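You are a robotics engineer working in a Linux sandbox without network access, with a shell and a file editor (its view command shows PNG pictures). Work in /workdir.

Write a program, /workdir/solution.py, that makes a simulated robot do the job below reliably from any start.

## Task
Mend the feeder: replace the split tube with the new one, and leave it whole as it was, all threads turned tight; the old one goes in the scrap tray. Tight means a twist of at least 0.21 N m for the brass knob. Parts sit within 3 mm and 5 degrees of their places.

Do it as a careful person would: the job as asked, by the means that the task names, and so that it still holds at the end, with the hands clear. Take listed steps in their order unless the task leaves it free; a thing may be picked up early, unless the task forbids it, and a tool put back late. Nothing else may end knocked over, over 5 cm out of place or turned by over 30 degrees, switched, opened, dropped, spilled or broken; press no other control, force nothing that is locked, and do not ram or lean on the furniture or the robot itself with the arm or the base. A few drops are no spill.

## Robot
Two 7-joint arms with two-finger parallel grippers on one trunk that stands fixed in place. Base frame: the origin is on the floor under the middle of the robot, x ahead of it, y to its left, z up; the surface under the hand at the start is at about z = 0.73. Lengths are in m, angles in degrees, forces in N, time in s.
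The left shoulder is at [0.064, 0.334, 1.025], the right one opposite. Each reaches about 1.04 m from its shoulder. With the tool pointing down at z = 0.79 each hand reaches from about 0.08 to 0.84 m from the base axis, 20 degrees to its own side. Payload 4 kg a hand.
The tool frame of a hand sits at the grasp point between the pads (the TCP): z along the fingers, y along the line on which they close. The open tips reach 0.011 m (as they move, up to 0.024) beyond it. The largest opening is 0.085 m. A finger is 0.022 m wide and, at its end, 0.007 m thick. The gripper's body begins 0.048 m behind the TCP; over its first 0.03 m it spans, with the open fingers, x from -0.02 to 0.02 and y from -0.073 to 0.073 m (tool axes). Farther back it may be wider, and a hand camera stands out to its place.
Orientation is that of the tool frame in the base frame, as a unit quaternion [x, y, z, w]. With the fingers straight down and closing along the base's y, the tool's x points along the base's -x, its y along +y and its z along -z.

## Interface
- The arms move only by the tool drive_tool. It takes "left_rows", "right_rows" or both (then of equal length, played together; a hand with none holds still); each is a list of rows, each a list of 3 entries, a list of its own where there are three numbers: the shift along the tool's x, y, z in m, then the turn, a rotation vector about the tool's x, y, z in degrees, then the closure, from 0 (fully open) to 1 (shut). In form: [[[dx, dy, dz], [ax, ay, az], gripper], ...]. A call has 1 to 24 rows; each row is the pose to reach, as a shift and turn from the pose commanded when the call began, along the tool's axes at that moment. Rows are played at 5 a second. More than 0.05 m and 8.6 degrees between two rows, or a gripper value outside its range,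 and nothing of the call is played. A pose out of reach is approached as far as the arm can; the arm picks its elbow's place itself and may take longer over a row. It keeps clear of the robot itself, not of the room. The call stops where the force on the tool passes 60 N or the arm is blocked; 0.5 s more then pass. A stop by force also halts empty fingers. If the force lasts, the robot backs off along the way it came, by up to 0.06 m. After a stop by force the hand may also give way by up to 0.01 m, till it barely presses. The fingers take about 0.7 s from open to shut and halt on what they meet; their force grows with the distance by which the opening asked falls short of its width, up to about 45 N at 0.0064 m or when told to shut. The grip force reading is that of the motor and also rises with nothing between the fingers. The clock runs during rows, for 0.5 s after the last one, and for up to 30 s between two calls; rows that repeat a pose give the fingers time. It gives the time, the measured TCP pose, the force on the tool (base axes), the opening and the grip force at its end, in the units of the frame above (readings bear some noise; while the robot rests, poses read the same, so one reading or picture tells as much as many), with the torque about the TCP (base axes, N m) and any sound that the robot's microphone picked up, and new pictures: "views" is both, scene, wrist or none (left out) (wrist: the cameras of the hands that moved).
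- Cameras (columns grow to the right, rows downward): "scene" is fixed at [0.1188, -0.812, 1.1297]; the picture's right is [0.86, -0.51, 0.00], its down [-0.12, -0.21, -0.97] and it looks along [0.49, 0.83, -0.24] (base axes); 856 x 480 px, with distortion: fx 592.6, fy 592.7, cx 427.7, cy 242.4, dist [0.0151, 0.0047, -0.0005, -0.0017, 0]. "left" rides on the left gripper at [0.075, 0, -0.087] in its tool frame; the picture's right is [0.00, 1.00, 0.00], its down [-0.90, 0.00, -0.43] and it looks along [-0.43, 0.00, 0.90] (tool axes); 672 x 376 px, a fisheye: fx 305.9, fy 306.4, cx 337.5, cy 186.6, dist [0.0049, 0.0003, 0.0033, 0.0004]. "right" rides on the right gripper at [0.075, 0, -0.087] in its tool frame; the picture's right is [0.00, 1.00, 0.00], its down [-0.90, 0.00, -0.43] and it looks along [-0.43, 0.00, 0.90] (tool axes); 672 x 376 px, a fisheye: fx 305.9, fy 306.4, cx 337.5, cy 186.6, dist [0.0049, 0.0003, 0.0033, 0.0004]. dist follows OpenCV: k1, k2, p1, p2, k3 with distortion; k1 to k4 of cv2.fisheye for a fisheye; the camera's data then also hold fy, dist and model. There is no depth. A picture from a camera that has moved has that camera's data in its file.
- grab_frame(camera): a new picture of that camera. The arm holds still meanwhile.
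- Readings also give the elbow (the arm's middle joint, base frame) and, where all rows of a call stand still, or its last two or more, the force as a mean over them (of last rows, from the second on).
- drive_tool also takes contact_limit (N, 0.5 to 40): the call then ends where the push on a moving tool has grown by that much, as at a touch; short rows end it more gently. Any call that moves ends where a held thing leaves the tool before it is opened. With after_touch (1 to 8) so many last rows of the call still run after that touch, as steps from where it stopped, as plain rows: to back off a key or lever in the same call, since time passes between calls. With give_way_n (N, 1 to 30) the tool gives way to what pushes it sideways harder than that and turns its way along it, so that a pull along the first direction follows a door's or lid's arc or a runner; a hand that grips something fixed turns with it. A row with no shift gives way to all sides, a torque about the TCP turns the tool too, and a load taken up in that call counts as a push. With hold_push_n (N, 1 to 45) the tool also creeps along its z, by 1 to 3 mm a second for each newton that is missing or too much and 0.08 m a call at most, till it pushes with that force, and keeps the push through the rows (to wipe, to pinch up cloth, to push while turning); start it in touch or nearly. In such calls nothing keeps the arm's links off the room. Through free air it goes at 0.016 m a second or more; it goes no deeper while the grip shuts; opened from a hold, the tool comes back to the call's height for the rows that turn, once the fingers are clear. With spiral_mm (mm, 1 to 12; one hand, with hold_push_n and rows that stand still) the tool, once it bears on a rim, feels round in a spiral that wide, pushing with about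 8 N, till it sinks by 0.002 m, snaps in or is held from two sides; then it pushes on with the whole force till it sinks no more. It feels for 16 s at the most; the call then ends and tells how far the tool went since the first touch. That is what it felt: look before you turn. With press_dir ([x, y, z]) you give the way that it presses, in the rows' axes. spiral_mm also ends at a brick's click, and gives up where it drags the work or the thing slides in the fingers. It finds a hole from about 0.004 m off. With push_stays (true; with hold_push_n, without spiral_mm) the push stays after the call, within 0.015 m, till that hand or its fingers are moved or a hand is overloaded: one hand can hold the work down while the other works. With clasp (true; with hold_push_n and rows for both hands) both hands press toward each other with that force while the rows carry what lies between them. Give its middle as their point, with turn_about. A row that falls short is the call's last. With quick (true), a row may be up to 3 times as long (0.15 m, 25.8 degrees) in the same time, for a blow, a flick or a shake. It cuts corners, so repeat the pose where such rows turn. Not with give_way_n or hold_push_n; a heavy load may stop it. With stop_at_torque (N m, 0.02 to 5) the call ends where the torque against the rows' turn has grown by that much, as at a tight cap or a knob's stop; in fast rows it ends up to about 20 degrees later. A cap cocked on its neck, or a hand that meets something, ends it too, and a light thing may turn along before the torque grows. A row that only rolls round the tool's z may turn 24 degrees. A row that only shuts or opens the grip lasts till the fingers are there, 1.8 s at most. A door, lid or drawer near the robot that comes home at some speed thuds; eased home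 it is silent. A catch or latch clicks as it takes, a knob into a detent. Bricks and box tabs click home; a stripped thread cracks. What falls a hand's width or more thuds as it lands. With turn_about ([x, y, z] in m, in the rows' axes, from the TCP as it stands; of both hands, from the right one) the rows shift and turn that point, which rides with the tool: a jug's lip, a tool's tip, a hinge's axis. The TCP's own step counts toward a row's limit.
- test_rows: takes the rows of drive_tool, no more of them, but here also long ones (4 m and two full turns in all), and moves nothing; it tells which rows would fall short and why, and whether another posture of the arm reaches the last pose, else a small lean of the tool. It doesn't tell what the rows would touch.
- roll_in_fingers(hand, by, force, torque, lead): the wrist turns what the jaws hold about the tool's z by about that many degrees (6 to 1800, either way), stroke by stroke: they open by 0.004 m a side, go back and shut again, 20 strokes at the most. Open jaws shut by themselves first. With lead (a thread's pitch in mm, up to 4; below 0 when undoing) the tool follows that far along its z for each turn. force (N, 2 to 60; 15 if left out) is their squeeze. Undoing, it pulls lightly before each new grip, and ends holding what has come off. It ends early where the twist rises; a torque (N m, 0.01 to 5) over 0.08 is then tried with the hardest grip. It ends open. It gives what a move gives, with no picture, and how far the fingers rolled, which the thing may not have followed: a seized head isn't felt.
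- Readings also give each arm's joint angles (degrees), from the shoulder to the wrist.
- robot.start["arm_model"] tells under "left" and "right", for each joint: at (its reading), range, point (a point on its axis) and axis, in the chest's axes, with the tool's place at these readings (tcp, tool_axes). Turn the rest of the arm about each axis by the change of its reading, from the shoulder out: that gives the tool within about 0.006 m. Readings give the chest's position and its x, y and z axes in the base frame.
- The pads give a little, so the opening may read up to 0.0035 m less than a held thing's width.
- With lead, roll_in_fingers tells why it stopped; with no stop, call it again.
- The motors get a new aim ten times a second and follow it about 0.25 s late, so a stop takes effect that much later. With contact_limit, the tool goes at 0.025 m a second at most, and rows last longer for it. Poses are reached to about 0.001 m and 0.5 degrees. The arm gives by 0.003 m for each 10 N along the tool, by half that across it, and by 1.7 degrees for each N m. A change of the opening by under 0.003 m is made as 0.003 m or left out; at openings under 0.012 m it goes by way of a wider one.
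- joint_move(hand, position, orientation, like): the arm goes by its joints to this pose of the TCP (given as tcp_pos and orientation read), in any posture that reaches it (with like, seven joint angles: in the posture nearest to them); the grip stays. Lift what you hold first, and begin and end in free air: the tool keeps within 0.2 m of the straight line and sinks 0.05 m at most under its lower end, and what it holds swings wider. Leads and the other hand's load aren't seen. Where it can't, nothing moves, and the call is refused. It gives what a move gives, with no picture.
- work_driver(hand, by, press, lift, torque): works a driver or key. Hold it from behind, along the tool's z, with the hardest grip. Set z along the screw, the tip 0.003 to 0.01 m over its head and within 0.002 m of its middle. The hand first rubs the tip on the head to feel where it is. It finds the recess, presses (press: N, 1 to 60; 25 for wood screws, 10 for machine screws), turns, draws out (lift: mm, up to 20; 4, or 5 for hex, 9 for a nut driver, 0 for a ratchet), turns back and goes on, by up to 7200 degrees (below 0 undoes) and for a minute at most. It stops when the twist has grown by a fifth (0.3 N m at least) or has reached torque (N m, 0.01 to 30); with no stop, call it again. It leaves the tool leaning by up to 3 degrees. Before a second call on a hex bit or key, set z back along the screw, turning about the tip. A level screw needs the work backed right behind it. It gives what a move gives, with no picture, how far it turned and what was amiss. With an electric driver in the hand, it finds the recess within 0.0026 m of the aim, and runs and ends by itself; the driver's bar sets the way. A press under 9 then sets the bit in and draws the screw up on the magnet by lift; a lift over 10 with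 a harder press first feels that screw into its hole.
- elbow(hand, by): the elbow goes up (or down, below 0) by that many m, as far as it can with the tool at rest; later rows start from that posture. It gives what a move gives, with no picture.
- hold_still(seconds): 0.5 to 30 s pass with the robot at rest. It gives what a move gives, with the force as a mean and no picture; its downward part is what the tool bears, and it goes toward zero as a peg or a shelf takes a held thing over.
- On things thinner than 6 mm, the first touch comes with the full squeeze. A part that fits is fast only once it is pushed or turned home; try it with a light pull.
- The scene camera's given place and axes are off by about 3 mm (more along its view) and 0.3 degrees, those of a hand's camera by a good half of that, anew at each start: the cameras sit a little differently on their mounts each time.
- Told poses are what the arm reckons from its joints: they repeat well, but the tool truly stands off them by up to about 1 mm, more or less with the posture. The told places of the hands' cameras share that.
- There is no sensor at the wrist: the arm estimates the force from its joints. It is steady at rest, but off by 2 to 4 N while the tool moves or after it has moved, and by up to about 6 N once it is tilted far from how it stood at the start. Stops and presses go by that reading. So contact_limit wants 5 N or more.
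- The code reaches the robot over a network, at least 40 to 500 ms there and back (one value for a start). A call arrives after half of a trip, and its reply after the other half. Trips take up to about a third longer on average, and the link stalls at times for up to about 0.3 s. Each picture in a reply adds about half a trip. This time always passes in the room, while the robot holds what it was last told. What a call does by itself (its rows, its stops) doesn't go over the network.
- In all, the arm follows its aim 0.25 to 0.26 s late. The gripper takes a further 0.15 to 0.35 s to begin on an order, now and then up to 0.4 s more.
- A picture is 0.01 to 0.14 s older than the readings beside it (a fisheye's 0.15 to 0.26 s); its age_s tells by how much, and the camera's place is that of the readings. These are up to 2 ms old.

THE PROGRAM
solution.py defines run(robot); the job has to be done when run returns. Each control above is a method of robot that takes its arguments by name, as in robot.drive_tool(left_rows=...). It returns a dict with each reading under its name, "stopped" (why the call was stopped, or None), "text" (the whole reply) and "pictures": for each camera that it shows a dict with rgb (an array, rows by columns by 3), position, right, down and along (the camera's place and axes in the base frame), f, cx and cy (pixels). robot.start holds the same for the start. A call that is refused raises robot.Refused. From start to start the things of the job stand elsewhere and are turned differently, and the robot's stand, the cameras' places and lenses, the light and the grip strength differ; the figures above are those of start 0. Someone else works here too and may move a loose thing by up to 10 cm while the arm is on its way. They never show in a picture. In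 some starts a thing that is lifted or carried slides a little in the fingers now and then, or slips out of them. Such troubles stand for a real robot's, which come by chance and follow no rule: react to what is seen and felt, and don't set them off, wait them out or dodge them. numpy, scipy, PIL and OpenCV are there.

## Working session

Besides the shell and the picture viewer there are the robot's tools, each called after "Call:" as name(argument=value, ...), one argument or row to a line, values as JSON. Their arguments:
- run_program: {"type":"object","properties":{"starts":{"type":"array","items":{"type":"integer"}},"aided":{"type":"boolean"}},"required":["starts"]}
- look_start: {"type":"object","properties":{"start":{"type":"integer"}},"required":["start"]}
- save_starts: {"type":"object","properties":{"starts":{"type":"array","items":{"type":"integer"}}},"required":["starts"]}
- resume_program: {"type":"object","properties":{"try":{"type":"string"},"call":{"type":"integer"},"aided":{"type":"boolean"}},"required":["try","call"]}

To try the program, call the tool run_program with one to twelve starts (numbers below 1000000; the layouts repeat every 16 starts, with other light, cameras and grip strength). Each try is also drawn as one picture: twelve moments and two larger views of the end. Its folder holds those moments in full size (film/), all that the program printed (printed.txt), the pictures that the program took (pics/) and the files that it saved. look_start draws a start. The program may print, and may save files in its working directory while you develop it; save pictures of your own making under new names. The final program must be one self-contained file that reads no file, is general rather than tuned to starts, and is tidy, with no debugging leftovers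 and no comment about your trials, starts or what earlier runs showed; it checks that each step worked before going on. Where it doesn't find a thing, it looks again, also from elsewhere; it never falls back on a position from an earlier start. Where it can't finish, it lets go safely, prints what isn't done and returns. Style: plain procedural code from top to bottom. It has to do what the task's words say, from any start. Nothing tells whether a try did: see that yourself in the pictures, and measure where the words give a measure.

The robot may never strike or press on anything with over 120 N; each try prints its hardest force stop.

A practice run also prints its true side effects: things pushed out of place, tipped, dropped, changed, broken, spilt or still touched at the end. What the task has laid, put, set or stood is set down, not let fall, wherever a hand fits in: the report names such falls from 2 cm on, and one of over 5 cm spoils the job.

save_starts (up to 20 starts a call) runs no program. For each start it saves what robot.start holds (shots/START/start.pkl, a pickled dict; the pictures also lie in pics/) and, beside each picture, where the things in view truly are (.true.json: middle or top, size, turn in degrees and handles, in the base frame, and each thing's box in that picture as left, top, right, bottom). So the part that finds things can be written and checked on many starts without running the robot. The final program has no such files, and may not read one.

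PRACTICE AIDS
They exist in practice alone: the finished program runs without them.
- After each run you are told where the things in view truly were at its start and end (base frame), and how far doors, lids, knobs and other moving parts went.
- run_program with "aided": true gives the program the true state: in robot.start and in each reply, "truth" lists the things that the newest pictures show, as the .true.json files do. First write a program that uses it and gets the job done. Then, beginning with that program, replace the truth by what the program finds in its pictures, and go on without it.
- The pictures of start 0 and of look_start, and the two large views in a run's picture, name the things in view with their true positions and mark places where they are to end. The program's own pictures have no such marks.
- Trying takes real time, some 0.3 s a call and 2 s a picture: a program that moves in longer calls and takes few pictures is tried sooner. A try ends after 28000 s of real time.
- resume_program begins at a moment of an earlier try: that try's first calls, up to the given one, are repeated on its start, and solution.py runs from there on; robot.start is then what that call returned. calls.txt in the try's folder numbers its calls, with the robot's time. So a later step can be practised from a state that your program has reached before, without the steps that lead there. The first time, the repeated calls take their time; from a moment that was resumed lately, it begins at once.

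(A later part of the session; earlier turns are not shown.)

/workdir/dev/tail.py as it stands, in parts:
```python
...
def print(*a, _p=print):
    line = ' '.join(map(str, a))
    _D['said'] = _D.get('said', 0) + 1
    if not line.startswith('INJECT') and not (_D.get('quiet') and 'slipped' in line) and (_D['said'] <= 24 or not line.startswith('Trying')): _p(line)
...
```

```bash
cd /workdir; grep -n "DISH" runs/040_start2017/log.txt | cut -c1-260; grep -n "DISH" runs/040_start113/log.txt | cut -c1-260; echo; sed -n 25,75p runs/040_start2017/log.txt | cut -c1-230
```

```text
377:291  516.8    . drive_tool left tcp [508.9, 68.9, 929.8] aim [509.3, 67.9, 929.6] [149.0, 0.0] F [-4.6, 3.7, -0.6] w 0.029 J [-5, 61, -83, 79, 60, 90, 103] DISH [0.509, 0.069, 0.82] None
378:292  517.9    . drive_tool left tcp [509.0, 68.3, 929.8] aim [509.3, 67.9, 929.1] [4.0, 0.0] F [-2.1, 1.0, -8.6] w 0.029 J [-5, 61, -84, 79, 60, 90, 103] DISH [0.509, 0.068, 0.82] None
379:293  518.9    . drive_tool left tcp [508.4, 66.7, 929.6] aim [509.3, 67.9, 933.1] [4.0, 0.0] F [-2.8, -1.1, -4.3] w 0.029 J [-5, 61, -83, 80, 60, 89, 103] DISH [0.509, 0.067, 0.819] None
440:345  645.4    . drive_tool left tcp [508.9, 66.7, 923.5] aim [509.1, 66.4, 923.7] [294.0, 0.0] F [-2.7, 1.8, 3.1] w 0.03 J [-5, 62, -85, 80, 62, 90, 27] DISH [0.51, 0.067, 0.819] None
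378:288  483.9    . drive_tool left tcp [509.4, 69.8, 929.6] aim [509.9, 69.4, 929.1] [4.0, -0.0] F [-3.4, -0.4, -9.1] w 0.03 J [-4, 58, -79, 80, 56, 86, 105] DISH [0.51, 0.07, 0.819] None
379:289  484.8    . drive_tool left tcp [509.2, 69.5, 929.5] aim [509.9, 69.4, 933.1] [4.0, -0.0] F [-5.7, 0.2, -3.1] w 0.03 J [-4, 58, -79, 80, 56, 86, 105] DISH [0.51, 0.069, 0.819] None
435:336  590.4    . drive_tool left tcp [509.3, 69.3, 925.3] aim [509.5, 69.4, 924.7] [294.0, 0.0] F [0.3, 1.4, 0.3] w 0.029 J [67, 51, 74, 84, -49, 82, -106] DISH [0.51, 0.07, 0.819] None

 18   32.7 check_feeder roof shift 0.5 like 0.88 err [0.6, -0.9, -0.0] tilt 0 
 18   32.7 find_on_rod new tube False like 0.88 
 19   36.9    . drive_tool left tcp [550.3, 379.6, 1150.2] aim [509.9, 68.7, 990.0] [149.0, 0.0] F [1.7, -0.1, 0.0] w 0.085 J [-10, 7, -2, 85, -4, 63, 10]  [0.509, 0.07, 0.819] None
 20   36.9    . grab_frame left tcp [550.3, 379.6, 1150.2] aim [550.0, 380.0, 1150.0] [180.0, 25.0] F [1.7, -0.1, 0.0] w 0.085 J [-10, 7, -2, 85, -4, 63, 10]  [0.509, 0.07, 0.819] None
 21   36.9    . grab_frame right tcp [549.9, -380.0, 1150.2] aim [550.0, -380.0, 1150.0] [180.0, 25.0] F [-1.0, 2.2, 0.0] w 0.085 J [-11, 6, -3, 86, -3, 62, 9]  [0.509, 0.07, 0.819] None
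 21   36.9 examine new tube [0.52, -0.1]
 22   41.2    . drive_tool right tcp [521.3, -100.0, 959.1] aim [550.0, -380.0, 1150.0] [180.0, 25.0] F [-1.3, -0.3, -0.2] w 0.085 J [18, 33, -14, 79, 8, 69, -6]  [0.509, 0.07, 0.819] None
 23   42.5    . drive_tool right tcp [522.5, -99.8, 895.7] aim [520.0, -100.0, 960.0] [207.0, 0.0] F [-0.5, 1.9, 0.5] w 0.085 J [19, 37, -13, 85, 9, 59, -7]  [0.509, 0.07, 0.819] None
 24   43.5    . drive_tool right tcp [521.5, -100.6, 895.3] aim [520.0, -100.0, 896.0] [207.0, 0.0] F [-0.2, 2.1, 0.2] w 0.085 J [18, 36, -13, 85, 9, 59, -7]  [0.509, 0.07, 0.819] None
 25   43.5    . grab_frame right tcp [521.5, -100.6, 895.3] aim [520.0, -100.0, 896.0] [207.0, 0.0] F [-0.2, 2.1, 0.2] w 0.085 J [18, 36, -13, 85, 9, 59, -7]  [0.509, 0.07, 0.819] None
 26   46.4    . drive_tool right tcp [521.9, -100.3, 895.1] aim [520.0, -100.0, 896.0] [207.0, 0.0] F [-0.1, 1.2, 1.1] w 0.085 J [-9, 62, -81, 84, 62, 85, 56]  [0.509, 0.07, 0.819] None
 27   46.4    . grab_frame right tcp [521.9, -100.3, 895.1] aim [520.0, -100.0, 896.0] [307.0, 0.0] F [-0.1, 1.2, 1.1] w 0.085 J [-9, 62, -81, 84, 62, 85, 56]  [0.509, 0.07, 0.819] None
 28   51.2    . drive_tool right tcp [522.2, -101.1, 895.5] aim [520.0, -100.0, 896.0] [307.0, 0.0] F [0.2, 1.3, 0.1] w 0.085 J [62, 50, 68, 87, -47, 75, -62]  [0.509, 0.07, 0.819] None
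 29   51.2    . grab_frame right tcp [522.2, -101.1, 895.5] aim [520.0, -100.0, 896.0] [107.0, 0.0] F [0.2, 1.3, 0.1] w 0.085 J [62, 50, 68, 87, -47, 75, -62]  [0.509, 0.07, 0.819] None
 29   51.2   sighting new tube 0.812 [0.52, -0.094, 0.78] [0.0, 0.0, 1.0] err [-0.8, 0.7, 0.0] tilt 0
 29   51.2 find new tube [0.52, -0.094, 0.78] [0.0, 0.0, 1.0] err [-0.8, 0.7, 0.0] tilt 0 table cpu 4.2
 29   51.2 next_carry ('knob', 'table') 
 30   57.6    . drive_tool right tcp [521.3, -99.6, 998.9] aim [520.0, -100.0, 896.0] [107.0, 0.0] F [1.1, -0.2, 1.1] w 0.085 J [62, 44, 72, 77, -41, 87, -67]  [0.509, 0.07, 0.819] None
 31   60.5    . drive_tool right tcp [551.1, -379.6, 1149.5] aim [520.0, -100.0, 1000.0] [107.0, 0.0] F [0.4, 1.4, 0.4] w 0.085 J [43, 9, 61, 87, -16, 64, 20]  [0.509, 0.07, 0.819] None
 32   60.5    . test_rows left tcp [549.9, 379.2, 1150.2] aim [550.0, 380.0, 1150.0] [180.0, 25.0] F [1.0, -0.2, -0.8] w 0.085 J [-10, 7, -2, 86, -4, 63, 10]  [0.509, 0.07, 0.819] None
 33   64.6    . drive_tool left tcp [509.6, 69.1, 962.0] aim [550.0, 380.0, 1150.0] [180.0, 25.0] F [1.5, 0.5, 1.0] w 0.085 J [22, 33, -14, 78, 8, 70, -6]  [0.509, 0.07, 0.819] None
 34   66.4    . drive_tool left tcp [509.5, 69.1, 961.9] aim [509.6, 69.1, 960.0] [149.0, 0.0] F [1.5, 0.5, 1.0] w 0.085 J [22, 33, -14, 78, 8, 70, -6]  [0.509, 0.07, 0.819] None
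 35   66.4    . grab_frame left tcp [509.5, 69.1, 961.9] aim [509.6, 69.1, 960.0] [149.0, 0.0] F [1.5, 0.5, 1.0] w 0.085 J [22, 33, -14, 78, 8, 70, -6]  [0.509, 0.07, 0.819] None
 35   66.4 check_feeder roof shift 0.2 like 0.869 err [0.4, -0.9, -0.0] tilt 0 
 35   66.4 check knob shift 0.2 like 0.797 err [0.4, -0.9, 0.5] tilt 0 rod 
 36   68.2    . drive_tool left tcp [509.3, 67.9, 959.4] aim [509.6, 69.1, 960.0] [149.0, 0.0] F [1.3, 0.4, 1.7] w 0.085 J [22, 33, -14, 78, 8, 70, -6]  [0.509, 0.07, 0.819] None
 37   68.2    . grab_frame left tcp [509.3, 67.9, 959.4] aim [509.4, 69.1, 958.0] [149.0, 0.0] F [1.3, 0.4, 1.7] w 0.085 J [22, 33, -14, 78, 8, 70, -6]  [0.509, 0.07, 0.819] None
 37   68.2 check_feeder roof shift 0.3 like 0.867 err [0.5, -1.2, -0.0] tilt 0 
 37   68.2 check knob shift 0.3 like 0.803 err [0.5, -1.2, 0.5] tilt 0 rod 
 38   68.2    . grab_frame left tcp [509.3, 67.9, 959.4] aim [509.4, 69.1, 958.0] [149.0, 0.0] F [1.3, 0.4, 1.7] w 0.085 J [22, 33, -14, 78, 8, 70, -6]  [0.509, 0.07, 0.819] None
 39   71.4    . drive_tool left tcp [509.3, 67.9, 959.2] aim [509.4, 69.1, 958.0] [149.0, 0.0] F [1.4, 0.5, 1.7] w 0.046 J [22, 33, -14, 78, 8, 70, -6]  [0.509, 0.07, 0.819] None
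 40   72.5    . drive_tool left tcp [509.7, 69.1, 959.1] aim [509.5, 68.8, 958.0] [149.0, 0.0] F [1.1, 0.4, 1.5] w 0.046 J [22, 33, -14, 78, 8, 70, -6]  [0.509, 0.07, 0.819] None
 41   75.0    . drive_tool left tcp [509.9, 68.6, 924.4] aim [509.5, 68.8, 958.0] [149.0, 0.0] F [-0.4, -0.6, 0.9] w 0.046 J [22, 35, -14, 81, 8, 64, -6]  [0.509, 0.07, 0.819] None
 42   76.1    . drive_tool left tcp [509.9, 68.6, 924.4] aim [509.5, 68.8, 922.8] [149.0, 0.0] F [-0.5, -0.6, 1.0] w 0.046 J [22, 35, -14, 81, 8, 64, -6]  [0.509, 0.07, 0.819] None
 43   77.2    . drive_tool left tcp [508.9, 68.9, 924.3] aim [509.5, 68.8, 922.8] [149.0, 0.0] F [-0.1, -0.8, 0.6] w 0.046 J [22, 35, -14, 82, 8, 64, -6]  [0.509, 0.07, 0.819] None
 44   78.4    . drive_tool left tcp [508.9, 68.9, 924.3] aim [509.5, 68.8, 922.8] [149.0, 0.0] F [-0.1, -0.8, 0.6] w 0.046 J [22, 35, -14, 82, 8, 64, -6]  [0.509, 0.07, 0.819] None
 45   79.5    . drive_tool left tcp [508.9, 68.9, 924.3] aim [509.5, 68.8, 922.8] [149.0, 0.0] F [-0.1, -0.8, 0.6] w 0.046 J [22, 35, -14, 82, 8, 64, -6]  [0.509, 0.07, 0.819] None
 46   81.1    . drive_tool left tcp [509.7, 69.1, 924.0] aim [509.5, 68.8, 922.8] [149.0, 0.0] F [1.6, -0.8, 1.6] w 0.046 J [0, 47, -58, 81, 40, 74, 25]  [0.509, 0.07, 0.819] None
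 47   82.8    . drive_tool left tcp [508.6, 69.1, 924.3] aim [509.5, 68.8, 922.8] [94.0, 0.0] F [-0.6, 0.0, 1.9] w 0.03 J [0, 47, -58, 81, 40, 74, 25]  [0.509, 0.07, 0.819] None
 48   83.9    . drive_tool left tcp [508.6, 69.1, 924.3] aim [509.5, 68.8, 922.8] [94.0, 0.0] F [0.5, -0.4, 1.5] w 0.03 J [0, 47, -58, 81, 40, 74, 25]  [0.509, 0.07, 0.819] None
 49   85.4    . drive_tool left tcp [508.6, 69.1, 924.3] aim [508.6, 68.8, 922.8] [94.0, 0.0] F [1.2, -0.3, 1.4] w 0.046 J [0, 47, -58, 81, 40, 74, 25]  [0.509, 0.07, 0.819] None
 50   87.7    . drive_tool left tcp [508.5, 69.3, 924.2] aim [508.6, 68.8, 922.8] [94.0, 0.0] F [0.5, -0.3, -1.1] w 0.046 J [-5, 64, -88, 81, 64, 92, 100]  [0.509, 0.07, 0.819] None
 51   89.3    . drive_tool left tcp [508.4, 69.6, 924.4] aim [508.6, 68.8, 922.8] [4.0, 0.0] F [0.3, 1.1, -0.5] w 0.03 J [-5, 64, -88, 81, 64, 92, 100]  [0.509, 0.07, 0.819] None
 52   90.4    . drive_tool left tcp [508.4, 69.6, 924.4] aim [508.6, 68.8, 922.8] [4.0, 0.0] F [0.7, 0.2, -0.8] w 0.03 J [-5, 64, -88, 81, 64, 92, 100]  [0.509, 0.07, 0.819] None
 53   95.6    . drive_tool left tcp [508.5, 70.0, 924.0] aim [508.6, 69.6, 922.8] [4.0, 0.0] F [2.4, 1.7, -0.1] w 0.03 J [66, 50, 73, 84, -48, 81, -106]  [0.509, 0.07, 0.819] None
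 54   97.1    . drive_tool left tcp [508.6, 70.1, 925.1] aim [508.6, 69.6, 923.8] [294.0, 0.0] F [2.4, 0.3, 1.1] w 0.046 J [66, 50, 73, 84, -48, 81, -106]  [0.509, 0.07, 0.819] None
 55  102.1    . drive_tool left tcp [509.1, 70.4, 925.5] aim [508.6, 69.6, 923.8] [294.0, 0.0] F [0.2, -0.8, 2.2] w 0.046 J [-5, 58, -79, 80, 56, 86, 105]  [0.509, 0.07, 0.819] None
 56  103.9    . drive_tool left tcp [508.8, 69.4, 925.7] aim [508.6, 69.6, 923.8] [4.0, 0.0] F [0.3, -2.6, 2.0] w 0.03 J [-5, 58, -79, 80, 56, 85, 105]  [0.509, 0.07, 0.819] None
 57  109.0    . drive_tool left tcp [508.8, 68.9, 926.3] aim [508.6, 69.6, 923.8] [4.0, 0.0] F [2.5, -1.4, -1.4] w 0.03 J [66, 50, 72, 84, -48, 80, -107]  [0.509, 0.07, 0.819] None
 58  110.4    . drive_tool left tcp [508.2, 69.9, 926.6] aim [508.6, 69.6, 924.8] [294.0, 0.0] F [1.3, 0.0, 0.0] w 0.046 J [66, 50, 72, 84, -48, 80, -106]  [0.509, 0.07, 0.819] None
 59  115.3    . drive_tool left tcp [509.1, 69.7, 926.5] aim [508.6, 69.6, 924.8] [294.0, 0.0] F [1.5, -0.1, 0.5] w 0.046 J [-5, 58, -79, 80, 56, 85, 105]  [0.509, 0.07, 0.819] None
```

```bash
cd /workdir; sed -n 368,386p runs/040_start2017/log.txt | cut -c1-220; echo; sed -n 370,384p runs/040_start113/log.txt | cut -c1-220
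```

```text
285  507.8    . drive_tool left tcp [511.1, 69.1, 949.1] aim [501.2, 219.6, 949.2] [165.0, 0.0] F [0.0, 0.6, -0.8] w 0.029 J [49, 35, 33, 80, -20, 70, 17]  [0.509, 0.07, 0.819] None
286  507.8    . grab_frame left tcp [511.1, 69.1, 949.1] aim [509.9, 68.1, 949.2] [149.0, 0.0] F [0.0, 0.6, -0.8] w 0.029 J [49, 35, 33, 80, -20, 70, 17]  [0.509, 0.07, 0.819] None
286  507.8 check_feeder roof shift 0.6 like 0.967 err [0.0, -1.9, -0.0] tilt 0 
287  509.7    . drive_tool left tcp [510.4, 68.3, 949.1] aim [509.9, 68.1, 949.2] [149.0, 0.0] F [0.2, 0.4, -0.7] w 0.029 J [49, 35, 33, 80, -20, 70, 17]  [0.509, 0.07, 0.819] None
288  510.8    . drive_tool left tcp [509.6, 69.0, 949.7] aim [509.3, 67.9, 949.2] [149.0, 0.0] F [0.4, 0.3, -0.8] w 0.029 J [49, 35, 33, 80, -20, 70, 17]  [0.509, 0.07, 0.819] None
289  511.8    . drive_tool left tcp [509.3, 67.8, 949.3] aim [509.3, 67.9, 949.2] [149.0, 0.0] F [0.2, 0.0, -0.9] w 0.029 J [49, 35, 33, 80, -20, 70, 16]  [0.509, 0.07, 0.819] None
290  514.0   ! drive_tool ['stopped in row 6 (left hand): TOUCH'] [0.509, 0.069, 0.93]
290  514.0    . drive_tool left tcp [509.3, 69.2, 929.6] aim [509.3, 67.9, 949.2] [149.0, 0.0] F [1.2, 1.0, 0.6] w 0.029 J [48, 36, 32, 82, -20, 67, 17]  [0.509, 0.07, 0.819] None
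290  514.0 push_over_rod knob dz -0.1 in hand err [0.4, 0.6, 0.1] tilt 0 
291  516.8    . drive_tool left tcp [508.9, 68.9, 929.8] aim [509.3, 67.9, 929.6] [149.0, 0.0] F [-4.6, 3.7, -0.6] w 0.029 J [-5, 61, -83, 79, 60, 90, 103] DISH [0.509, 0.069, 0.82] None
292  517.9    . drive_tool left tcp [509.0, 68.3, 929.8] aim [509.3, 67.9, 929.1] [4.0, 0.0] F [-2.1, 1.0, -8.6] w 0.029 J [-5, 61, -84, 79, 60, 90, 103] DISH [0.509, 0.068, 0.82] None
293  518.9    . drive_tool left tcp [508.4, 66.7, 929.6] aim [509.3, 67.9, 933.1] [4.0, 0.0] F [-2.8, -1.1, -4.3] w 0.029 J [-5, 61, -83, 80, 60, 89, 103] DISH [0.509, 0.067, 0.819] None
293  518.9 pull False 0.0 undone 2015
294  521.3    . drive_tool left tcp [508.3, 66.5, 929.6] aim [509.3, 67.9, 929.1] [4.0, 0.0] F [0.8, -0.3, 0.5] w 0.046 J [-5, 60, -83, 80, 60, 89, 103]  [0.509, 0.067, 0.819] None
295  522.6    . drive_tool left tcp [509.6, 67.8, 960.1] aim [509.3, 67.9, 929.1] [4.0, 0.0] F [1.0, -1.6, 0.1] w 0.046 J [-4, 58, -84, 76, 57, 92, 105]  [0.509, 0.067, 0.819] None
296  524.2    . drive_tool left tcp [509.6, 68.0, 959.7] aim [509.3, 67.9, 960.0] [4.0, 0.0] F [1.3, -1.7, 0.4] w 0.085 J [-4, 58, -84, 76, 57, 92, 105]  [0.509, 0.067, 0.819] None
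296  524.2 let_go left [0.509, 0.068, 0.96, 4.143, 0.0] [-4.3, 58.2, -84.0, 76.4, 57.4, 92.0, 104.6] 
297  524.2    . grab_frame left tcp [509.6, 68.0, 959.7] aim [509.3, 67.9, 960.0] [4.0, 0.0] F [1.3, -1.7, 0.4] w 0.085 J [-4, 58, -84, 76, 57, 92, 105]  [0.509, 0.067, 0.819] None
297  524.2 check_feeder roof shift 3.1 like 0.864 err [-1.0, -1.8, -0.0] tilt 0 

284  473.6   ! drive_tool ['stopped in row 5 (left hand): TOUCH'] [0.508, 0.068, 0.935]
284  473.6    . drive_tool left tcp [507.6, 68.3, 934.7] aim [508.4, 68.2, 949.5] [149.0, 0.0] F [-0.7, 2.1, 1.4] w 0.03 J [53, 37, 39, 82, -24, 69, 20]  [0.509, 0.07, 0.819] None
285  474.9   ! drive_tool ['stopped in row 3 (left hand): TOUCH'] [0.507, 0.068, 0.935]
285  474.9    . drive_tool left tcp [507.5, 68.2, 934.7] aim [508.4, 68.2, 934.7] [149.0, 0.0] F [0.0, 0.4, 0.4] w 0.03 J [53, 37, 39, 82, -24, 69, 20]  [0.509, 0.07, 0.819] None
286  480.3   ! drive_tool ['the left tool went since the first touch: [0.0024, 0.0011, -0.0051]', 'stopped in row 2 (left hand): it sank and bears again, or is held from two sides'] [0.51, 0.069, 0.93]
286  480.3    . drive_tool left tcp [509.9, 69.4, 929.6] aim [508.4, 68.2, 934.7] [149.0, 0.0] F [-2.0, 0.7, 0.7] w 0.03 J [52, 38, 38, 82, -24, 69, 20]  [0.509, 0.07, 0.819] None
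286  480.3 push_over_rod knob dz -0.4 in hand err [1.3, 0.1, 0.4] tilt 0 
287  482.9    . drive_tool left tcp [508.9, 70.0, 929.4] aim [509.9, 69.4, 929.6] [149.0, -0.0] F [-7.3, -0.1, -1.4] w 0.03 J [-4, 58, -79, 79, 56, 86, 106]  [0.509, 0.07, 0.819] None
288  483.9    . drive_tool left tcp [509.4, 69.8, 929.6] aim [509.9, 69.4, 929.1] [4.0, -0.0] F [-3.4, -0.4, -9.1] w 0.03 J [-4, 58, -79, 80, 56, 86, 105] DISH [0.51, 0.07, 0.819] None
289  484.8    . drive_tool left tcp [509.2, 69.5, 929.5] aim [509.9, 69.4, 933.1] [4.0, -0.0] F [-5.7, 0.2, -3.1] w 0.03 J [-4, 58, -79, 80, 56, 86, 105] DISH [0.51, 0.069, 0.819] None
289  484.8 pull False 0.2 undone 2015
290  486.8    . drive_tool left tcp [509.4, 69.6, 929.6] aim [509.9, 69.4, 929.1] [4.0, -0.0] F [-0.7, 0.7, -1.7] w 0.046 J [-4, 58, -79, 80, 56, 86, 105]  [0.51, 0.069, 0.819] None
291  488.1    . drive_tool left tcp [510.1, 69.2, 959.7] aim [509.9, 69.4, 929.1] [4.0, -0.0] F [0.7, 0.1, -0.4] w 0.046 J [-4, 56, -80, 76, 54, 89, 107]  [0.51, 0.069, 0.819] None
292  489.7    . drive_tool left tcp [510.0, 69.1, 959.6] aim [509.9, 69.4, 960.0] [4.0, 0.0] F [0.7, 0.3, -0.5] w 0.085 J [-4, 56, -80, 76, 54, 89, 107]  [0.51, 0.069, 0.819] None
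292  489.7 let_go left [0.51, 0.069, 0.96, 4.122, 0.0] [-4.0, 55.5, -79.5, 76.4, 54.0, 89.2, 107.0] 
```

Call:
run_program(
  starts=[129,145,161,177],
  aided=true,
)

```text
start 129: the program ran to its end; ended at 727 s after 365 calls; force stops 0; side effects: none; picture: runs/041_start129/film.png
truly, at the start (base frame, m): feeder dish middle [0.509, 0.07, 0.819], turned -78.0 degrees; new tube middle [0.521, -0.095, 0.78], turned 131.0 degrees; copper roof middle [0.509, 0.07, 0.875], turned -78.0 degrees; brass knob middle [0.509, 0.07, 0.909], turned -78.0 degrees; split tube middle [0.509, 0.07, 0.79], turned -78.0 degrees; feeder scrap top [0.63, 0.3, 0.734], turned -90.0 degrees; scrap tray middle [0.63, 0.3, 0.747], turned -90.0 degrees
truly, at the end (base frame, m): feeder dish middle [0.509, 0.069, 0.819], turned -78.0 degrees; new tube middle [0.509, 0.068, 0.79], turned 119.0 degrees; copper roof middle [0.509, 0.068, 0.875], turned -73.0 degrees; brass knob middle [0.509, 0.069, 0.909], turned -121.0 degrees; split tube middle [0.636, 0.302, 0.784], turned -45.0 degrees; feeder scrap top [0.63, 0.3, 0.734], turned -90.0 degrees; scrap tray middle [0.63, 0.3, 0.747], turned -90.0 degrees
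Trying again: the new tube has been moved
The feeder is mended and the split tube is in the scrap tray.
time 726 calls 365 spirals 1

start 145: the program ran to its end; ended at 580 s after 374 calls; force stops 0; side effects: none; picture: runs/041_start145/film.png
truly, at the start (base frame, m): feeder dish middle [0.509, 0.07, 0.819], turned -78.0 degrees; new tube middle [0.521, -0.095, 0.78], turned 131.0 degrees; copper roof middle [0.509, 0.07, 0.875], turned -78.0 degrees; brass knob middle [0.509, 0.07, 0.909], turned -78.0 degrees; split tube middle [0.509, 0.07, 0.79], turned -78.0 degrees; feeder scrap top [0.63, 0.3, 0.734], turned -90.0 degrees; scrap tray middle [0.63, 0.3, 0.747], turned -90.0 degrees
truly, at the end (base frame, m): feeder dish middle [0.509, 0.07, 0.819], turned -78.0 degrees; new tube middle [0.511, 0.07, 0.79], turned 104.0 degrees; copper roof middle [0.509, 0.07, 0.875], turned -69.0 degrees; brass knob middle [0.509, 0.07, 0.909], turned -89.0 degrees; split tube middle [0.636, 0.304, 0.784], turned -45.0 degrees; feeder scrap top [0.63, 0.3, 0.734], turned -90.0 degrees; scrap tray middle [0.63, 0.3, 0.747], turned -90.0 degrees
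Trying again: something has been moved: knob
The feeder is mended and the split tube is in the scrap tray.
time 579 calls 374 spirals 0

start 161: the program ran to its end; ended at 620 s after 354 calls; force stops 0; side effects: none; picture: runs/041_start161/film.png
truly, at the start (base frame, m): feeder dish middle [0.509, 0.07, 0.819], turned -78.0 degrees; new tube middle [0.521, -0.095, 0.78], turned 131.0 degrees; copper roof middle [0.509, 0.07, 0.875], turned -78.0 degrees; brass knob middle [0.509, 0.07, 0.909], turned -78.0 degrees; split tube middle [0.509, 0.07, 0.79], turned -78.0 degrees; feeder scrap top [0.63, 0.3, 0.734], turned -90.0 degrees
truly, at the end (base frame, m): feeder dish middle [0.509, 0.07, 0.819], turned -78.0 degrees; new tube middle [0.51, 0.068, 0.79], turned 136.0 degrees; copper roof middle [0.51, 0.069, 0.875], turned -71.0 degrees; brass knob middle [0.509, 0.07, 0.909], turned -113.0 degrees; split tube middle [0.638, 0.303, 0.784], turned -44.0 degrees; feeder scrap top [0.63, 0.3, 0.734], turned -90.0 degrees; scrap tray middle [0.63, 0.3, 0.747], turned -90.0 degrees
The feeder is mended and the split tube is in the scrap tray.
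time 619 calls 354 spirals 0

start 177: the program ran to its end; ended at 597 s after 374 calls; force stops 0; side effects: none; picture: runs/041_start177/film.png
truly, at the start (base frame, m): feeder dish middle [0.509, 0.07, 0.819], turned -78.0 degrees; new tube middle [0.521, -0.095, 0.78], turned 131.0 degrees; copper roof middle [0.509, 0.07, 0.875], turned -78.0 degrees; brass knob middle [0.509, 0.07, 0.909], turned -78.0 degrees; split tube middle [0.509, 0.07, 0.79], turned -78.0 degrees; feeder scrap top [0.63, 0.3, 0.734], turned -90.0 degrees
truly, at the end (base frame, m): feeder dish middle [0.509, 0.068, 0.819], turned -77.0 degrees; new tube middle [0.51, 0.068, 0.79], turned 104.0 degrees; copper roof middle [0.509, 0.068, 0.875], turned -73.0 degrees; brass knob middle [0.509, 0.068, 0.909], turned -115.0 degrees; split tube middle [0.636, 0.304, 0.784], turned -44.0 degrees; feeder scrap top [0.63, 0.3, 0.734], turned -90.0 degrees; scrap tray middle [0.63, 0.3, 0.747], turned -90.0 degrees
Trying again: something has been moved: knob
The feeder is mended and the split tube is in the scrap tray.
time 596 calls 374 spirals 0
```

```bash
cd /workdir; for s in 129 145 161 177; do echo $s; grep "DISH" runs/041_start$s/log.txt | cut -c1-200; done; python - <<'EOF'
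# when did the feeder move in the unaided runs? difference of film frames round the dish
from PIL import Image
import numpy as np, glob, cv2
rows=[]
for d in ('039_start113','039_start2017'):
    fs=sorted(glob.glob(f'runs/{d}/film/*'))
    print([f.split('_')[-1] for f in fs])
EOF
grep -c . runs/039_start2017/calls.txt; awk '{print $4}' runs/039_start2017/calls.txt | uniq -c | tr '\n' ' ' | sed 's/  */ /g; s/drive_tool/d/g; s/grab_frame/g/g; s/test_rows/t/g'
```

```text
129
 49   91.5    . drive_tool left tcp [508.6, 70.5, 923.9] aim [509.0, 69.5, 922.8] [4.0, 0.0] F [-0.3, 1.9, -2.0] w 0.03 J [66, 50, 73, 84, -48, 81, -107] DISH [0.509, 0.069, 0.819] None
 50   93.9    . drive_tool left tcp [508.3, 70.6, 923.9] aim [509.0, 69.5, 923.8] [294.0, 0.0] F [1.0, -0.5, 1.0] w 0.046 J [66, 50, 73, 84, -48, 80, -107] DISH [0.509, 0.07, 0.819] None
272  506.2    . drive_tool left tcp [510.1, 67.9, 904.4] aim [510.0, 67.6, 973.3] [149.0, 0.0] F [0.5, 1.7, 0.3] w 0.028 J [35, 36, 8, 84, -6, 61, 5] DISH [0.509, 0.069, 0.819] None
354  694.5    . drive_tool left tcp [510.2, 69.2, 917.9] aim [509.3, 68.5, 923.7] [294.0, 0.0] F [-4.3, 1.3, 0.0] w 0.029 J [-4, 63, -85, 80, 62, 90, 27] DISH [0.509, 0.069, 0.82] None
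355  696.7    . drive_tool left tcp [510.5, 69.2, 918.1] aim [509.3, 68.5, 923.0] [79.0, 0.0] F [0.7, -1.0, -1.4] w 0.046 J [-5, 63, -85, 81, 62, 90, 26] DISH [0.509, 0.069, 0.819] None
145
311  439.4    . drive_tool left tcp [508.3, 69.5, 929.7] aim [510.2, 68.9, 929.4] [4.0, 0.0] F [-4.6, 2.5, -6.4] w 0.03 J [-4, 56, -76, 80, 54, 84, 107] DISH [0.51, 0.07, 0.819] None
312  440.2    . drive_tool left tcp [508.0, 69.5, 929.6] aim [510.2, 68.9, 933.4] [4.0, 0.0] F [-7.1, 4.0, 0.3] w 0.03 J [-4, 56, -76, 80, 54, 84, 107] DISH [0.509, 0.07, 0.819] None
161
 52   84.8    . drive_tool left tcp [507.7, 69.5, 922.3] aim [508.6, 69.0, 922.8] [4.0, 0.0] F [-0.1, 4.7, 0.0] w 0.029 J [67, 50, 72, 84, -48, 80, -107] DISH [0.509, 0.069, 0.82] None
 53   86.5    . drive_tool left tcp [507.7, 69.4, 922.5] aim [508.6, 69.0, 923.8] [294.0, 0.0] F [0.7, 0.3, -0.3] w 0.046 J [67, 50, 72, 84, -48, 80, -107] DISH [0.509, 0.07, 0.819] None
 56   97.9    . drive_tool left tcp [508.0, 69.1, 924.4] aim [508.6, 69.0, 923.8] [4.0, 0.0] F [-1.7, 3.9, -5.6] w 0.03 J [68, 53, 77, 84, -52, 84, -104] DISH [0.509, 0.069, 0.819] None
 57  100.3    . drive_tool left tcp [508.0, 69.1, 924.4] aim [508.6, 69.0, 924.8] [294.0, 0.0] F [0.4, -0.2, -0.6] w 0.046 J [68, 53, 77, 84, -52, 84, -105] DISH [0.509, 0.07, 0.819] None
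 60  111.4    . drive_tool left tcp [508.2, 69.1, 925.6] aim [508.6, 69.0, 924.8] [4.0, 0.0] F [0.8, 1.6, -1.1] w 0.03 J [68, 53, 78, 84, -52, 84, -104] DISH [0.509, 0.069, 0.819] None
290  471.2    . drive_tool left tcp [508.2, 68.9, 931.2] aim [509.3, 68.4, 930.7] [149.0, 0.0] F [-5.2, 2.1, -0.6] w 0.03 J [-4, 58, -79, 80, 56, 86, 106] DISH [0.51, 0.069, 0.82] None
291  472.2    . drive_tool left tcp [508.5, 69.2, 931.3] aim [509.3, 68.4, 930.2] [4.0, 0.0] F [-2.5, 0.5, -8.0] w 0.03 J [-4, 58, -79, 80, 56, 86, 106] DISH [0.51, 0.07, 0.82] None
292  473.1    . drive_tool left tcp [508.0, 69.1, 931.1] aim [509.3, 68.4, 934.2] [4.0, 0.0] F [-4.6, 1.0, -1.7] w 0.03 J [-4, 58, -79, 80, 56, 86, 106] DISH [0.51, 0.069, 0.819] None
293  475.0    . drive_tool left tcp [508.4, 69.0, 930.9] aim [509.3, 68.4, 930.2] [4.0, 0.0] F [0.7, 0.6, -0.9] w 0.046 J [-4, 57, -79, 80, 56, 86, 106] DISH [0.509, 0.069, 0.819] None
339  578.7    . drive_tool left tcp [508.4, 68.9, 924.7] aim [508.4, 69.1, 924.7] [294.0, 0.0] F [-1.9, -1.4, 1.3] w 0.03 J [-4, 56, -76, 81, 55, 84, 106] DISH [0.509, 0.07, 0.819] None
340  580.0    . drive_tool left tcp [508.8, 69.3, 923.7] aim [508.4, 69.1, 923.7] [4.0, 0.0] F [-0.3, -0.2, 0.8] w 0.046 J [-4, 57, -76, 80, 55, 84, 106] DISH [0.509, 0.069, 0.819] None
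342  586.7    . drive_tool left tcp [508.4, 69.0, 924.2] aim [508.4, 69.1, 923.7] [294.0, 0.0] F [-0.4, 0.5, 1.2] w 0.03 J [68, 54, 80, 84, -53, 85, -103] DISH [0.509, 0.07, 0.819] None
177
 48   72.0    . drive_tool left tcp [507.5, 68.8, 923.3] aim [508.6, 68.8, 922.8] [4.0, 0.0] F [-3.0, 2.1, -1.0] w 0.03 J [66, 50, 73, 84, -48, 81, -107] DISH [0.509, 0.069, 0.819] None
 61  110.6    . drive_tool left tcp [508.0, 67.4, 927.1] aim [508.7, 68.0, 925.8] [4.0, 0.0] F [-4.8, 0.1, -1.6] w 0.03 J [66, 50, 72, 83, -48, 81, -108] DISH [0.509, 0.068, 0.819] None
['0s.png', '28s.png', '66s.png', '91s.png', '116s.png', '170s.png', '217s.png', '302s.png', '375s.png', '467s.png', '647s.png', '707s.png']
['0s.png', '28s.png', '68s.png', '95s.png', '123s.png', '158s.png', '224s.png', '281s.png', '350s.png', '434s.png', '596s.png', '675s.png']
350
 2 joint_move 1 d 1 g 1 d 1 g 1 d 1 g 1 d 5 g 1 d 1 g 1 d 1 g 1 d 2 g 3 d 1 g 1 d 1 g 1 d 1 g 2 d 1 t 2 d 1 g 1 d 2 g 46 d 1 t 9 d 1 g 1 t 2 d 1 g 1 d 2 g 9 d 1 t 8 d 1 g 1 t 2 d 1 g 1 d 2 g 7 d 1 t 8 d 1 g 1 t 2 d 1 g 1 d 2 g 9 d 1 t 8 d 1 g 3 d 1 g 2 d 1 t 2 d 1 g 1 d 2 g 7 d 1 t 13 d 1 g 2 d 1 t 2 d 1 g 1 d 2 g 6 d 1 t 4 d 1 g 7 d 1 g 1 d 1 g 1 t 2 d 1 g 1 d 2 g 7 d 1 t 10 d 1 g 1 t 2 d 1 g 1 d 2 g 8 d 1 t 2 d 1 g 9 d 1 g 3 d 1 t 2 d 1 g 1 d 2 g 40 d 1 roll_in_fingers 3 d 1 g 1 d 2 g 
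```

```bash
cd /workdir; grep -E "^3(4[6-9]|5[0-9]|6[0-2]) " runs/041_start129/log.txt | cut -c1-190; python - <<'EOF'
import sys; sys.path.insert(0,'dev')
import json, glob, numpy as np, cv2
from PIL import Image
# dish position over the film frames, by matching the dish's lower edge patch to the first frame
for d,box in (('039_start113',None),('039_start2017',None)):
    fs=sorted(glob.glob(f'runs/{d}/film/*'))
    ims=[np.array(Image.open(f).convert('RGB')).astype(float) for f in fs]
    a=ims[0]; teal=(a[...,1]>a[...,0]*1.15)&(a[...,2]>a[...,0]*1.05)&(a.sum(2)<150)
    n,l,st,c=cv2.connectedComponentsWithStats(cv2.morphologyEx(np.uint8(teal),cv2.MORPH_CLOSE,np.ones((5,5))))
    print(d,a.shape,[(s.tolist()) for s in st[1:] if s[4]>150])
EOF
```

```text
346  668.2    . drive_tool left tcp [509.5, 68.5, 919.3] aim [509.3, 68.5, 925.7] [294.0, 0.0] F [2.6, -1.8, -0.8] w 0.03 J [-4, 58, -77, 80, 56, 85, 105]  [0.509, 0.069, 0.819] None
347  670.5    . drive_tool left tcp [509.2, 68.6, 919.2] aim [509.3, 68.5, 924.7] [4.0, 0.0] F [0.8, -0.3, -0.4] w 0.046 J [-4, 58, -77, 79, 56, 86, 106]  [0.509, 0.069, 0.819] None
348  675.5    . drive_tool left tcp [509.1, 68.6, 919.4] aim [509.3, 68.5, 924.7] [4.0, 0.0] F [-0.3, -0.8, 0.2] w 0.046 J [68, 56, 80, 83, -54, 86, -103]  [0.509, 0.069, 0.819] None
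349  677.3    . drive_tool left tcp [509.2, 68.4, 919.0] aim [509.3, 68.5, 924.7] [294.0, 0.0] F [0.0, -1.3, 0.4] w 0.03 J [68, 56, 80, 83, -54, 86, -103]  [0.509, 0.069, 0.819] None
350  682.2    . drive_tool left tcp [509.3, 68.7, 917.8] aim [509.3, 68.5, 924.7] [294.0, 0.0] F [-2.0, -2.0, -0.5] w 0.03 J [-4, 58, -78, 80, 57, 86, 105]  [0.509, 0.069, 0.819] None
351  684.0    . drive_tool left tcp [509.4, 68.7, 918.0] aim [509.3, 68.5, 923.7] [4.0, 0.0] F [0.3, -1.0, 0.4] w 0.046 J [-4, 58, -78, 80, 56, 86, 105]  [0.509, 0.069, 0.819] None
352  689.1    . drive_tool left tcp [509.2, 67.9, 918.2] aim [509.3, 68.5, 923.7] [4.0, 0.0] F [0.3, -0.5, 0.5] w 0.046 J [68, 56, 80, 83, -54, 86, -103]  [0.509, 0.069, 0.819] None
353  690.9    . drive_tool left tcp [509.4, 68.1, 918.1] aim [509.3, 68.5, 923.7] [294.0, 0.0] F [0.1, -0.1, 1.1] w 0.029 J [68, 56, 80, 83, -54, 86, -103]  [0.509, 0.069, 0.819] None
354  694.5    . drive_tool left tcp [510.2, 69.2, 917.9] aim [509.3, 68.5, 923.7] [294.0, 0.0] F [-4.3, 1.3, 0.0] w 0.029 J [-4, 63, -85, 80, 62, 90, 27] DISH [0.509, 0.069, 0.82] None
355  696.7    . drive_tool left tcp [510.5, 69.2, 918.1] aim [509.3, 68.5, 923.0] [79.0, 0.0] F [0.7, -1.0, -1.4] w 0.046 J [-5, 63, -85, 81, 62, 90, 26] DISH [0.509, 0.069, 0.819] None
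356  699.3    . drive_tool left tcp [509.8, 68.2, 918.1] aim [509.3, 68.5, 923.0] [79.0, 0.0] F [0.0, -0.1, -1.9] w 0.046 J [38, 35, 14, 82, -9, 64, -52]  [0.509, 0.069, 0.819] None
357  700.8    . drive_tool left tcp [509.4, 68.7, 917.9] aim [509.3, 68.5, 923.0] [209.0, 0.0] F [-0.8, 1.4, -0.9] w 0.029 J [38, 35, 14, 82, -9, 65, -52]  [0.509, 0.069, 0.819] None
358  716.1   ! roll_in_fingers ['fingers rolled: 72.0', 'strokes: 3', 'stopped: the twist at the wrist rose to the torque asked for'] [0.509, 0.068, 0.918]
358  716.1    . roll_in_fingers left tcp [509.0, 68.4, 917.9] aim [509.3, 68.5, 923.0] [209.0, 0.0] F [0.3, -0.4, 0.6] w 0.044 J [25, 36, -9, 81, 6, 64, 25]  [0.509, 0.069, 0.819] None
359  717.8    . drive_tool left tcp [509.0, 68.4, 917.9] aim [509.0, 68.4, 917.9] [120.0, -1.0] F [0.2, -0.3, 0.6] w 0.047 J [25, 36, -9, 81, 6, 64, 25]  [0.509, 0.069, 0.819] None
360  719.2    . drive_tool left tcp [509.2, 68.5, 960.2] aim [509.0, 68.4, 917.9] [120.0, -1.0] F [-0.8, -0.7, -1.5] w 0.047 J [25, 33, -9, 78, 6, 70, 25]  [0.509, 0.069, 0.819] None
361  721.1    . drive_tool left tcp [509.2, 68.5, 960.1] aim [509.0, 68.4, 960.0] [120.0, 0.0] F [-0.9, -0.8, -1.4] w 0.085 J [25, 33, -9, 78, 6, 70, 25]  [0.509, 0.069, 0.819] None
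361  721.1 let_go left [0.509, 0.068, 0.96, 120.255, 0.0] [24.8, 33.0, -9.2, 77.8, 5.5, 69.8, 25.3] 
362  721.1    . grab_frame left tcp [509.2, 68.5, 960.1] aim [509.0, 68.4, 960.0] [120.0, 0.0] F [-0.9, -0.8, -1.4] w 0.085 J [25, 33, -9, 78, 6, 70, 25]  [0.509, 0.069, 0.819] None
362  721.1 check_feeder roof shift 0.7 like 0.875 err [-0.2, -2.2, -0.0] tilt 0 
362  721.1 check knob shift 0.7 like 0.763 err [-0.2, -2.2, 0.7] tilt 0 rod 
362  721.1 tighten None undone 0.0 
362  721.1 next_carry None 
039_start113 (400, 640, 3) [[418, 197, 20, 14, 202], [429, 267, 27, 21, 214], [232, 270, 24, 20, 167], [263, 288, 30, 12, 200]]
039_start2017 (400, 640, 3) [[419, 199, 19, 19, 223], [430, 267, 28, 29, 400], [234, 275, 24, 19, 204], [261, 274, 34, 31, 352]]
```

```bash
cd /workdir; grep -E "^(29[0-9]|30[0-9]|31[0-9]) " runs/041_start129/log.txt | cut -c1-150
```

```text
290  532.6    . drive_tool left tcp [502.3, 217.7, 767.3] aim [501.9, 218.3, 756.8] [165.0, 0.0] F [0.4, -0.2, -1.6] w 0.029 J [20, 42, 10, 105, -12, 
290  532.6 pick knob rod True left [0.502, 0.218, 0.768, 165.168, 0.0] later 0 in hand err [0.3, 0.2, 0.3] tilt 0 [20.4, 41.9, 9.6, 104.7, -11.8, 34.1
291  532.6    . test_rows left tcp [502.3, 217.7, 767.3] aim [501.9, 218.3, 768.1] [165.0, 0.0] F [0.4, -0.2, -1.6] w 0.029 J [20, 42, 10, 105, -12, 3
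292  535.8    . drive_tool left tcp [501.4, 218.8, 949.1] aim [501.9, 218.3, 768.1] [165.0, 0.0] F [0.5, 0.2, -3.5] w 0.029 J [23, 25, 13, 94, -6, 62,
293  538.1    . drive_tool left tcp [509.6, 67.6, 948.6] aim [501.9, 218.3, 949.1] [165.0, 0.0] F [0.6, 0.9, -0.7] w 0.029 J [35, 33, 8, 79, -5, 68, 5
294  538.1    . grab_frame left tcp [509.6, 67.6, 948.6] aim [509.6, 67.5, 949.1] [149.0, 0.0] F [0.6, 0.9, -0.7] w 0.029 J [35, 33, 8, 79, -5, 68, 5]
294  538.1 check_feeder roof shift 0.3 like 0.965 err [0.8, -1.4, -0.0] tilt 0 
295  540.1    . drive_tool left tcp [509.6, 67.9, 948.8] aim [509.6, 67.5, 949.1] [149.0, 0.0] F [0.9, 1.2, -0.5] w 0.029 J [35, 33, 8, 80, -5, 68, 5]
296  541.3    . drive_tool left tcp [509.6, 67.9, 948.8] aim [509.9, 67.5, 949.1] [149.0, 0.0] F [0.9, 1.2, -0.4] w 0.029 J [35, 33, 8, 80, -5, 68, 5]
297  542.4    . drive_tool left tcp [510.1, 67.7, 948.8] aim [509.9, 67.5, 949.1] [149.0, 0.0] F [-0.5, -0.9, -0.2] w 0.029 J [35, 33, 8, 79, -5, 68, 
298  544.4   ! drive_tool ['stopped in row 5 (left hand): TOUCH'] [0.51, 0.068, 0.935]
298  544.4    . drive_tool left tcp [509.7, 67.6, 934.7] aim [509.9, 67.5, 949.1] [149.0, 0.0] F [0.6, -1.4, 2.0] w 0.029 J [35, 34, 8, 81, -5, 66, 5]
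299  546.0   ! drive_tool ['stopped in row 3 (left hand): TOUCH'] [0.51, 0.068, 0.934]
299  546.0    . drive_tool left tcp [509.6, 67.9, 934.3] aim [509.9, 67.5, 934.7] [149.0, 0.0] F [0.7, -1.6, 1.4] w 0.029 J [35, 34, 8, 81, -5, 66, 5]
300  563.5   ! drive_tool ['the left tool went since the first touch: [-0.001, 0.0005, -0.0049]'] [0.509, 0.069, 0.929]
300  563.5    . drive_tool left tcp [509.1, 68.6, 928.9] aim [509.9, 67.5, 934.3] [149.0, 0.0] F [-1.4, 0.4, 7.9] w 0.029 J [34, 34, 7, 82, -5, 64, 5]
300  563.5 push_over_rod knob dz -0.7 in hand err [0.2, 0.4, 0.7] tilt 0 
301  566.6    . drive_tool left tcp [508.6, 68.6, 928.6] aim [509.1, 68.6, 928.9] [149.0, 0.0] F [-0.9, 0.0, 8.7] w 0.029 J [-3, 52, -70, 80, 49, 80, 
302  567.8    . drive_tool left tcp [508.7, 68.6, 928.6] aim [509.1, 68.6, 928.4] [4.0, 0.0] F [0.9, -1.4, 2.5] w 0.029 J [-3, 53, -70, 79, 48, 81, 11
303  569.0    . drive_tool left tcp [508.7, 68.6, 928.6] aim [509.1, 68.6, 932.4] [4.0, 0.0] F [-0.1, -0.3, 8.0] w 0.029 J [-3, 53, -70, 79, 48, 81, 1
303  569.0 pull False 0.0 undone 2015
304  570.9    . drive_tool left tcp [508.7, 68.6, 928.6] aim [509.1, 68.6, 928.4] [4.0, 0.0] F [0.1, -0.7, -0.3] w 0.046 J [-3, 53, -70, 79, 48, 81, 1
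305  572.3    . drive_tool left tcp [507.9, 68.8, 954.7] aim [509.1, 68.6, 928.4] [4.0, 0.0] F [0.4, -0.2, -0.9] w 0.046 J [-2, 51, -70, 77, 47, 84, 1
306  574.0    . drive_tool left tcp [507.9, 68.8, 954.3] aim [509.1, 68.6, 960.0] [4.0, 0.0] F [-0.3, -0.1, -1.2] w 0.085 J [-2, 51, -70, 76, 47, 85, 
306  574.0 let_go left [0.509, 0.069, 0.96, 4.135, 0.262] [-1.9, 51.2, -70.0, 76.0, 46.7, 84.9, 111.2] 
307  574.0    . grab_frame left tcp [507.9, 68.8, 954.3] aim [509.1, 68.6, 960.0] [4.0, 0.0] F [-0.3, -0.1, -1.2] w 0.085 J [-2, 51, -70, 76, 47, 85, 
307  574.0 check_feeder roof shift 1.7 like 0.865 err [-0.9, -1.4, -0.0] tilt 0 
307  574.0 check knob shift 1.7 like 0.801 err [-0.9, -1.4, 0.5] tilt 0 rod 
307  574.0 next_carry None 
308  574.0    . test_rows left tcp [507.9, 68.8, 954.3] aim [509.1, 68.6, 960.0] [4.0, 0.0] F [-0.3, -0.1, -1.2] w 0.085 J [-2, 51, -70, 76, 47, 85, 1
309  580.2    . drive_tool left tcp [506.7, 67.6, 954.6] aim [509.1, 68.6, 960.0] [4.0, 0.0] F [0.6, -1.0, 0.6] w 0.085 J [11, 38, -35, 77, 22, 73, -1
310  581.3    . drive_tool left tcp [507.0, 68.1, 954.5] aim [508.1, 67.6, 960.0] [149.0, 0.0] F [1.1, -0.8, 0.1] w 0.085 J [11, 38, -35, 77, 22, 73, 
311  581.3    . grab_frame left tcp [507.0, 68.1, 954.5] aim [508.1, 67.6, 960.0] [149.0, 0.0] F [1.1, -0.8, 0.1] w 0.085 J [11, 38, -35, 77, 22, 73, 
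311  581.3 check_feeder roof shift 1.7 like 0.858 err [0.7, -1.9, -0.0] tilt 0 
311  581.3 check knob shift 1.7 like 0.771 err [0.7, -1.9, 0.5] tilt 0 rod 
312  583.2    . drive_tool left tcp [509.1, 67.4, 959.8] aim [508.1, 67.6, 960.0] [149.0, 0.0] F [1.0, -0.4, -1.2] w 0.085 J [11, 38, -35, 76, 22, 74,
313  583.2    . grab_frame left tcp [509.1, 67.4, 959.8] aim [509.7, 67.1, 965.0] [149.0, 0.0] F [1.0, -0.4, -1.2] w 0.085 J [11, 38, -35, 76, 22, 74,
313  583.2 check_feeder roof shift 0.4 like 0.86 err [0.5, -2.4, -0.0] tilt 0 
313  583.2 check knob shift 0.4 like 0.766 err [0.5, -2.4, 0.5] tilt 0 rod 
314  583.2    . grab_frame left tcp [509.1, 67.4, 959.8] aim [509.7, 67.1, 965.0] [149.0, 0.0] F [1.0, -0.4, -1.2] w 0.085 J [11, 38, -35, 76, 22, 74,
315  586.7    . drive_tool left tcp [508.8, 66.8, 959.4] aim [509.7, 67.1, 965.0] [149.0, 0.0] F [0.6, -0.2, -0.7] w 0.046 J [11, 38, -35, 76, 22, 74,
316  587.8    . drive_tool left tcp [508.8, 66.8, 959.5] aim [509.5, 66.6, 965.0] [149.0, 0.0] F [0.6, -0.2, -0.7] w 0.046 J [11, 38, -35, 76, 22, 74,
317  589.0    . drive_tool left tcp [509.7, 66.6, 959.2] aim [509.5, 66.6, 965.0] [149.0, 0.0] F [-0.4, -0.8, 0.6] w 0.046 J [11, 38, -35, 76, 22, 74,
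318  591.6    . drive_tool left tcp [509.5, 67.5, 924.3] aim [509.5, 66.6, 965.0] [149.0, 0.0] F [0.1, -1.5, 1.8] w 0.046 J [10, 40, -36, 79, 24, 69, 
319  592.7    . drive_tool left tcp [509.2, 66.1, 924.4] aim [509.5, 66.6, 929.8] [149.0, 0.0] F [-0.2, 0.0, 1.1] w 0.046 J [11, 40, -36, 79, 24, 69, 
```

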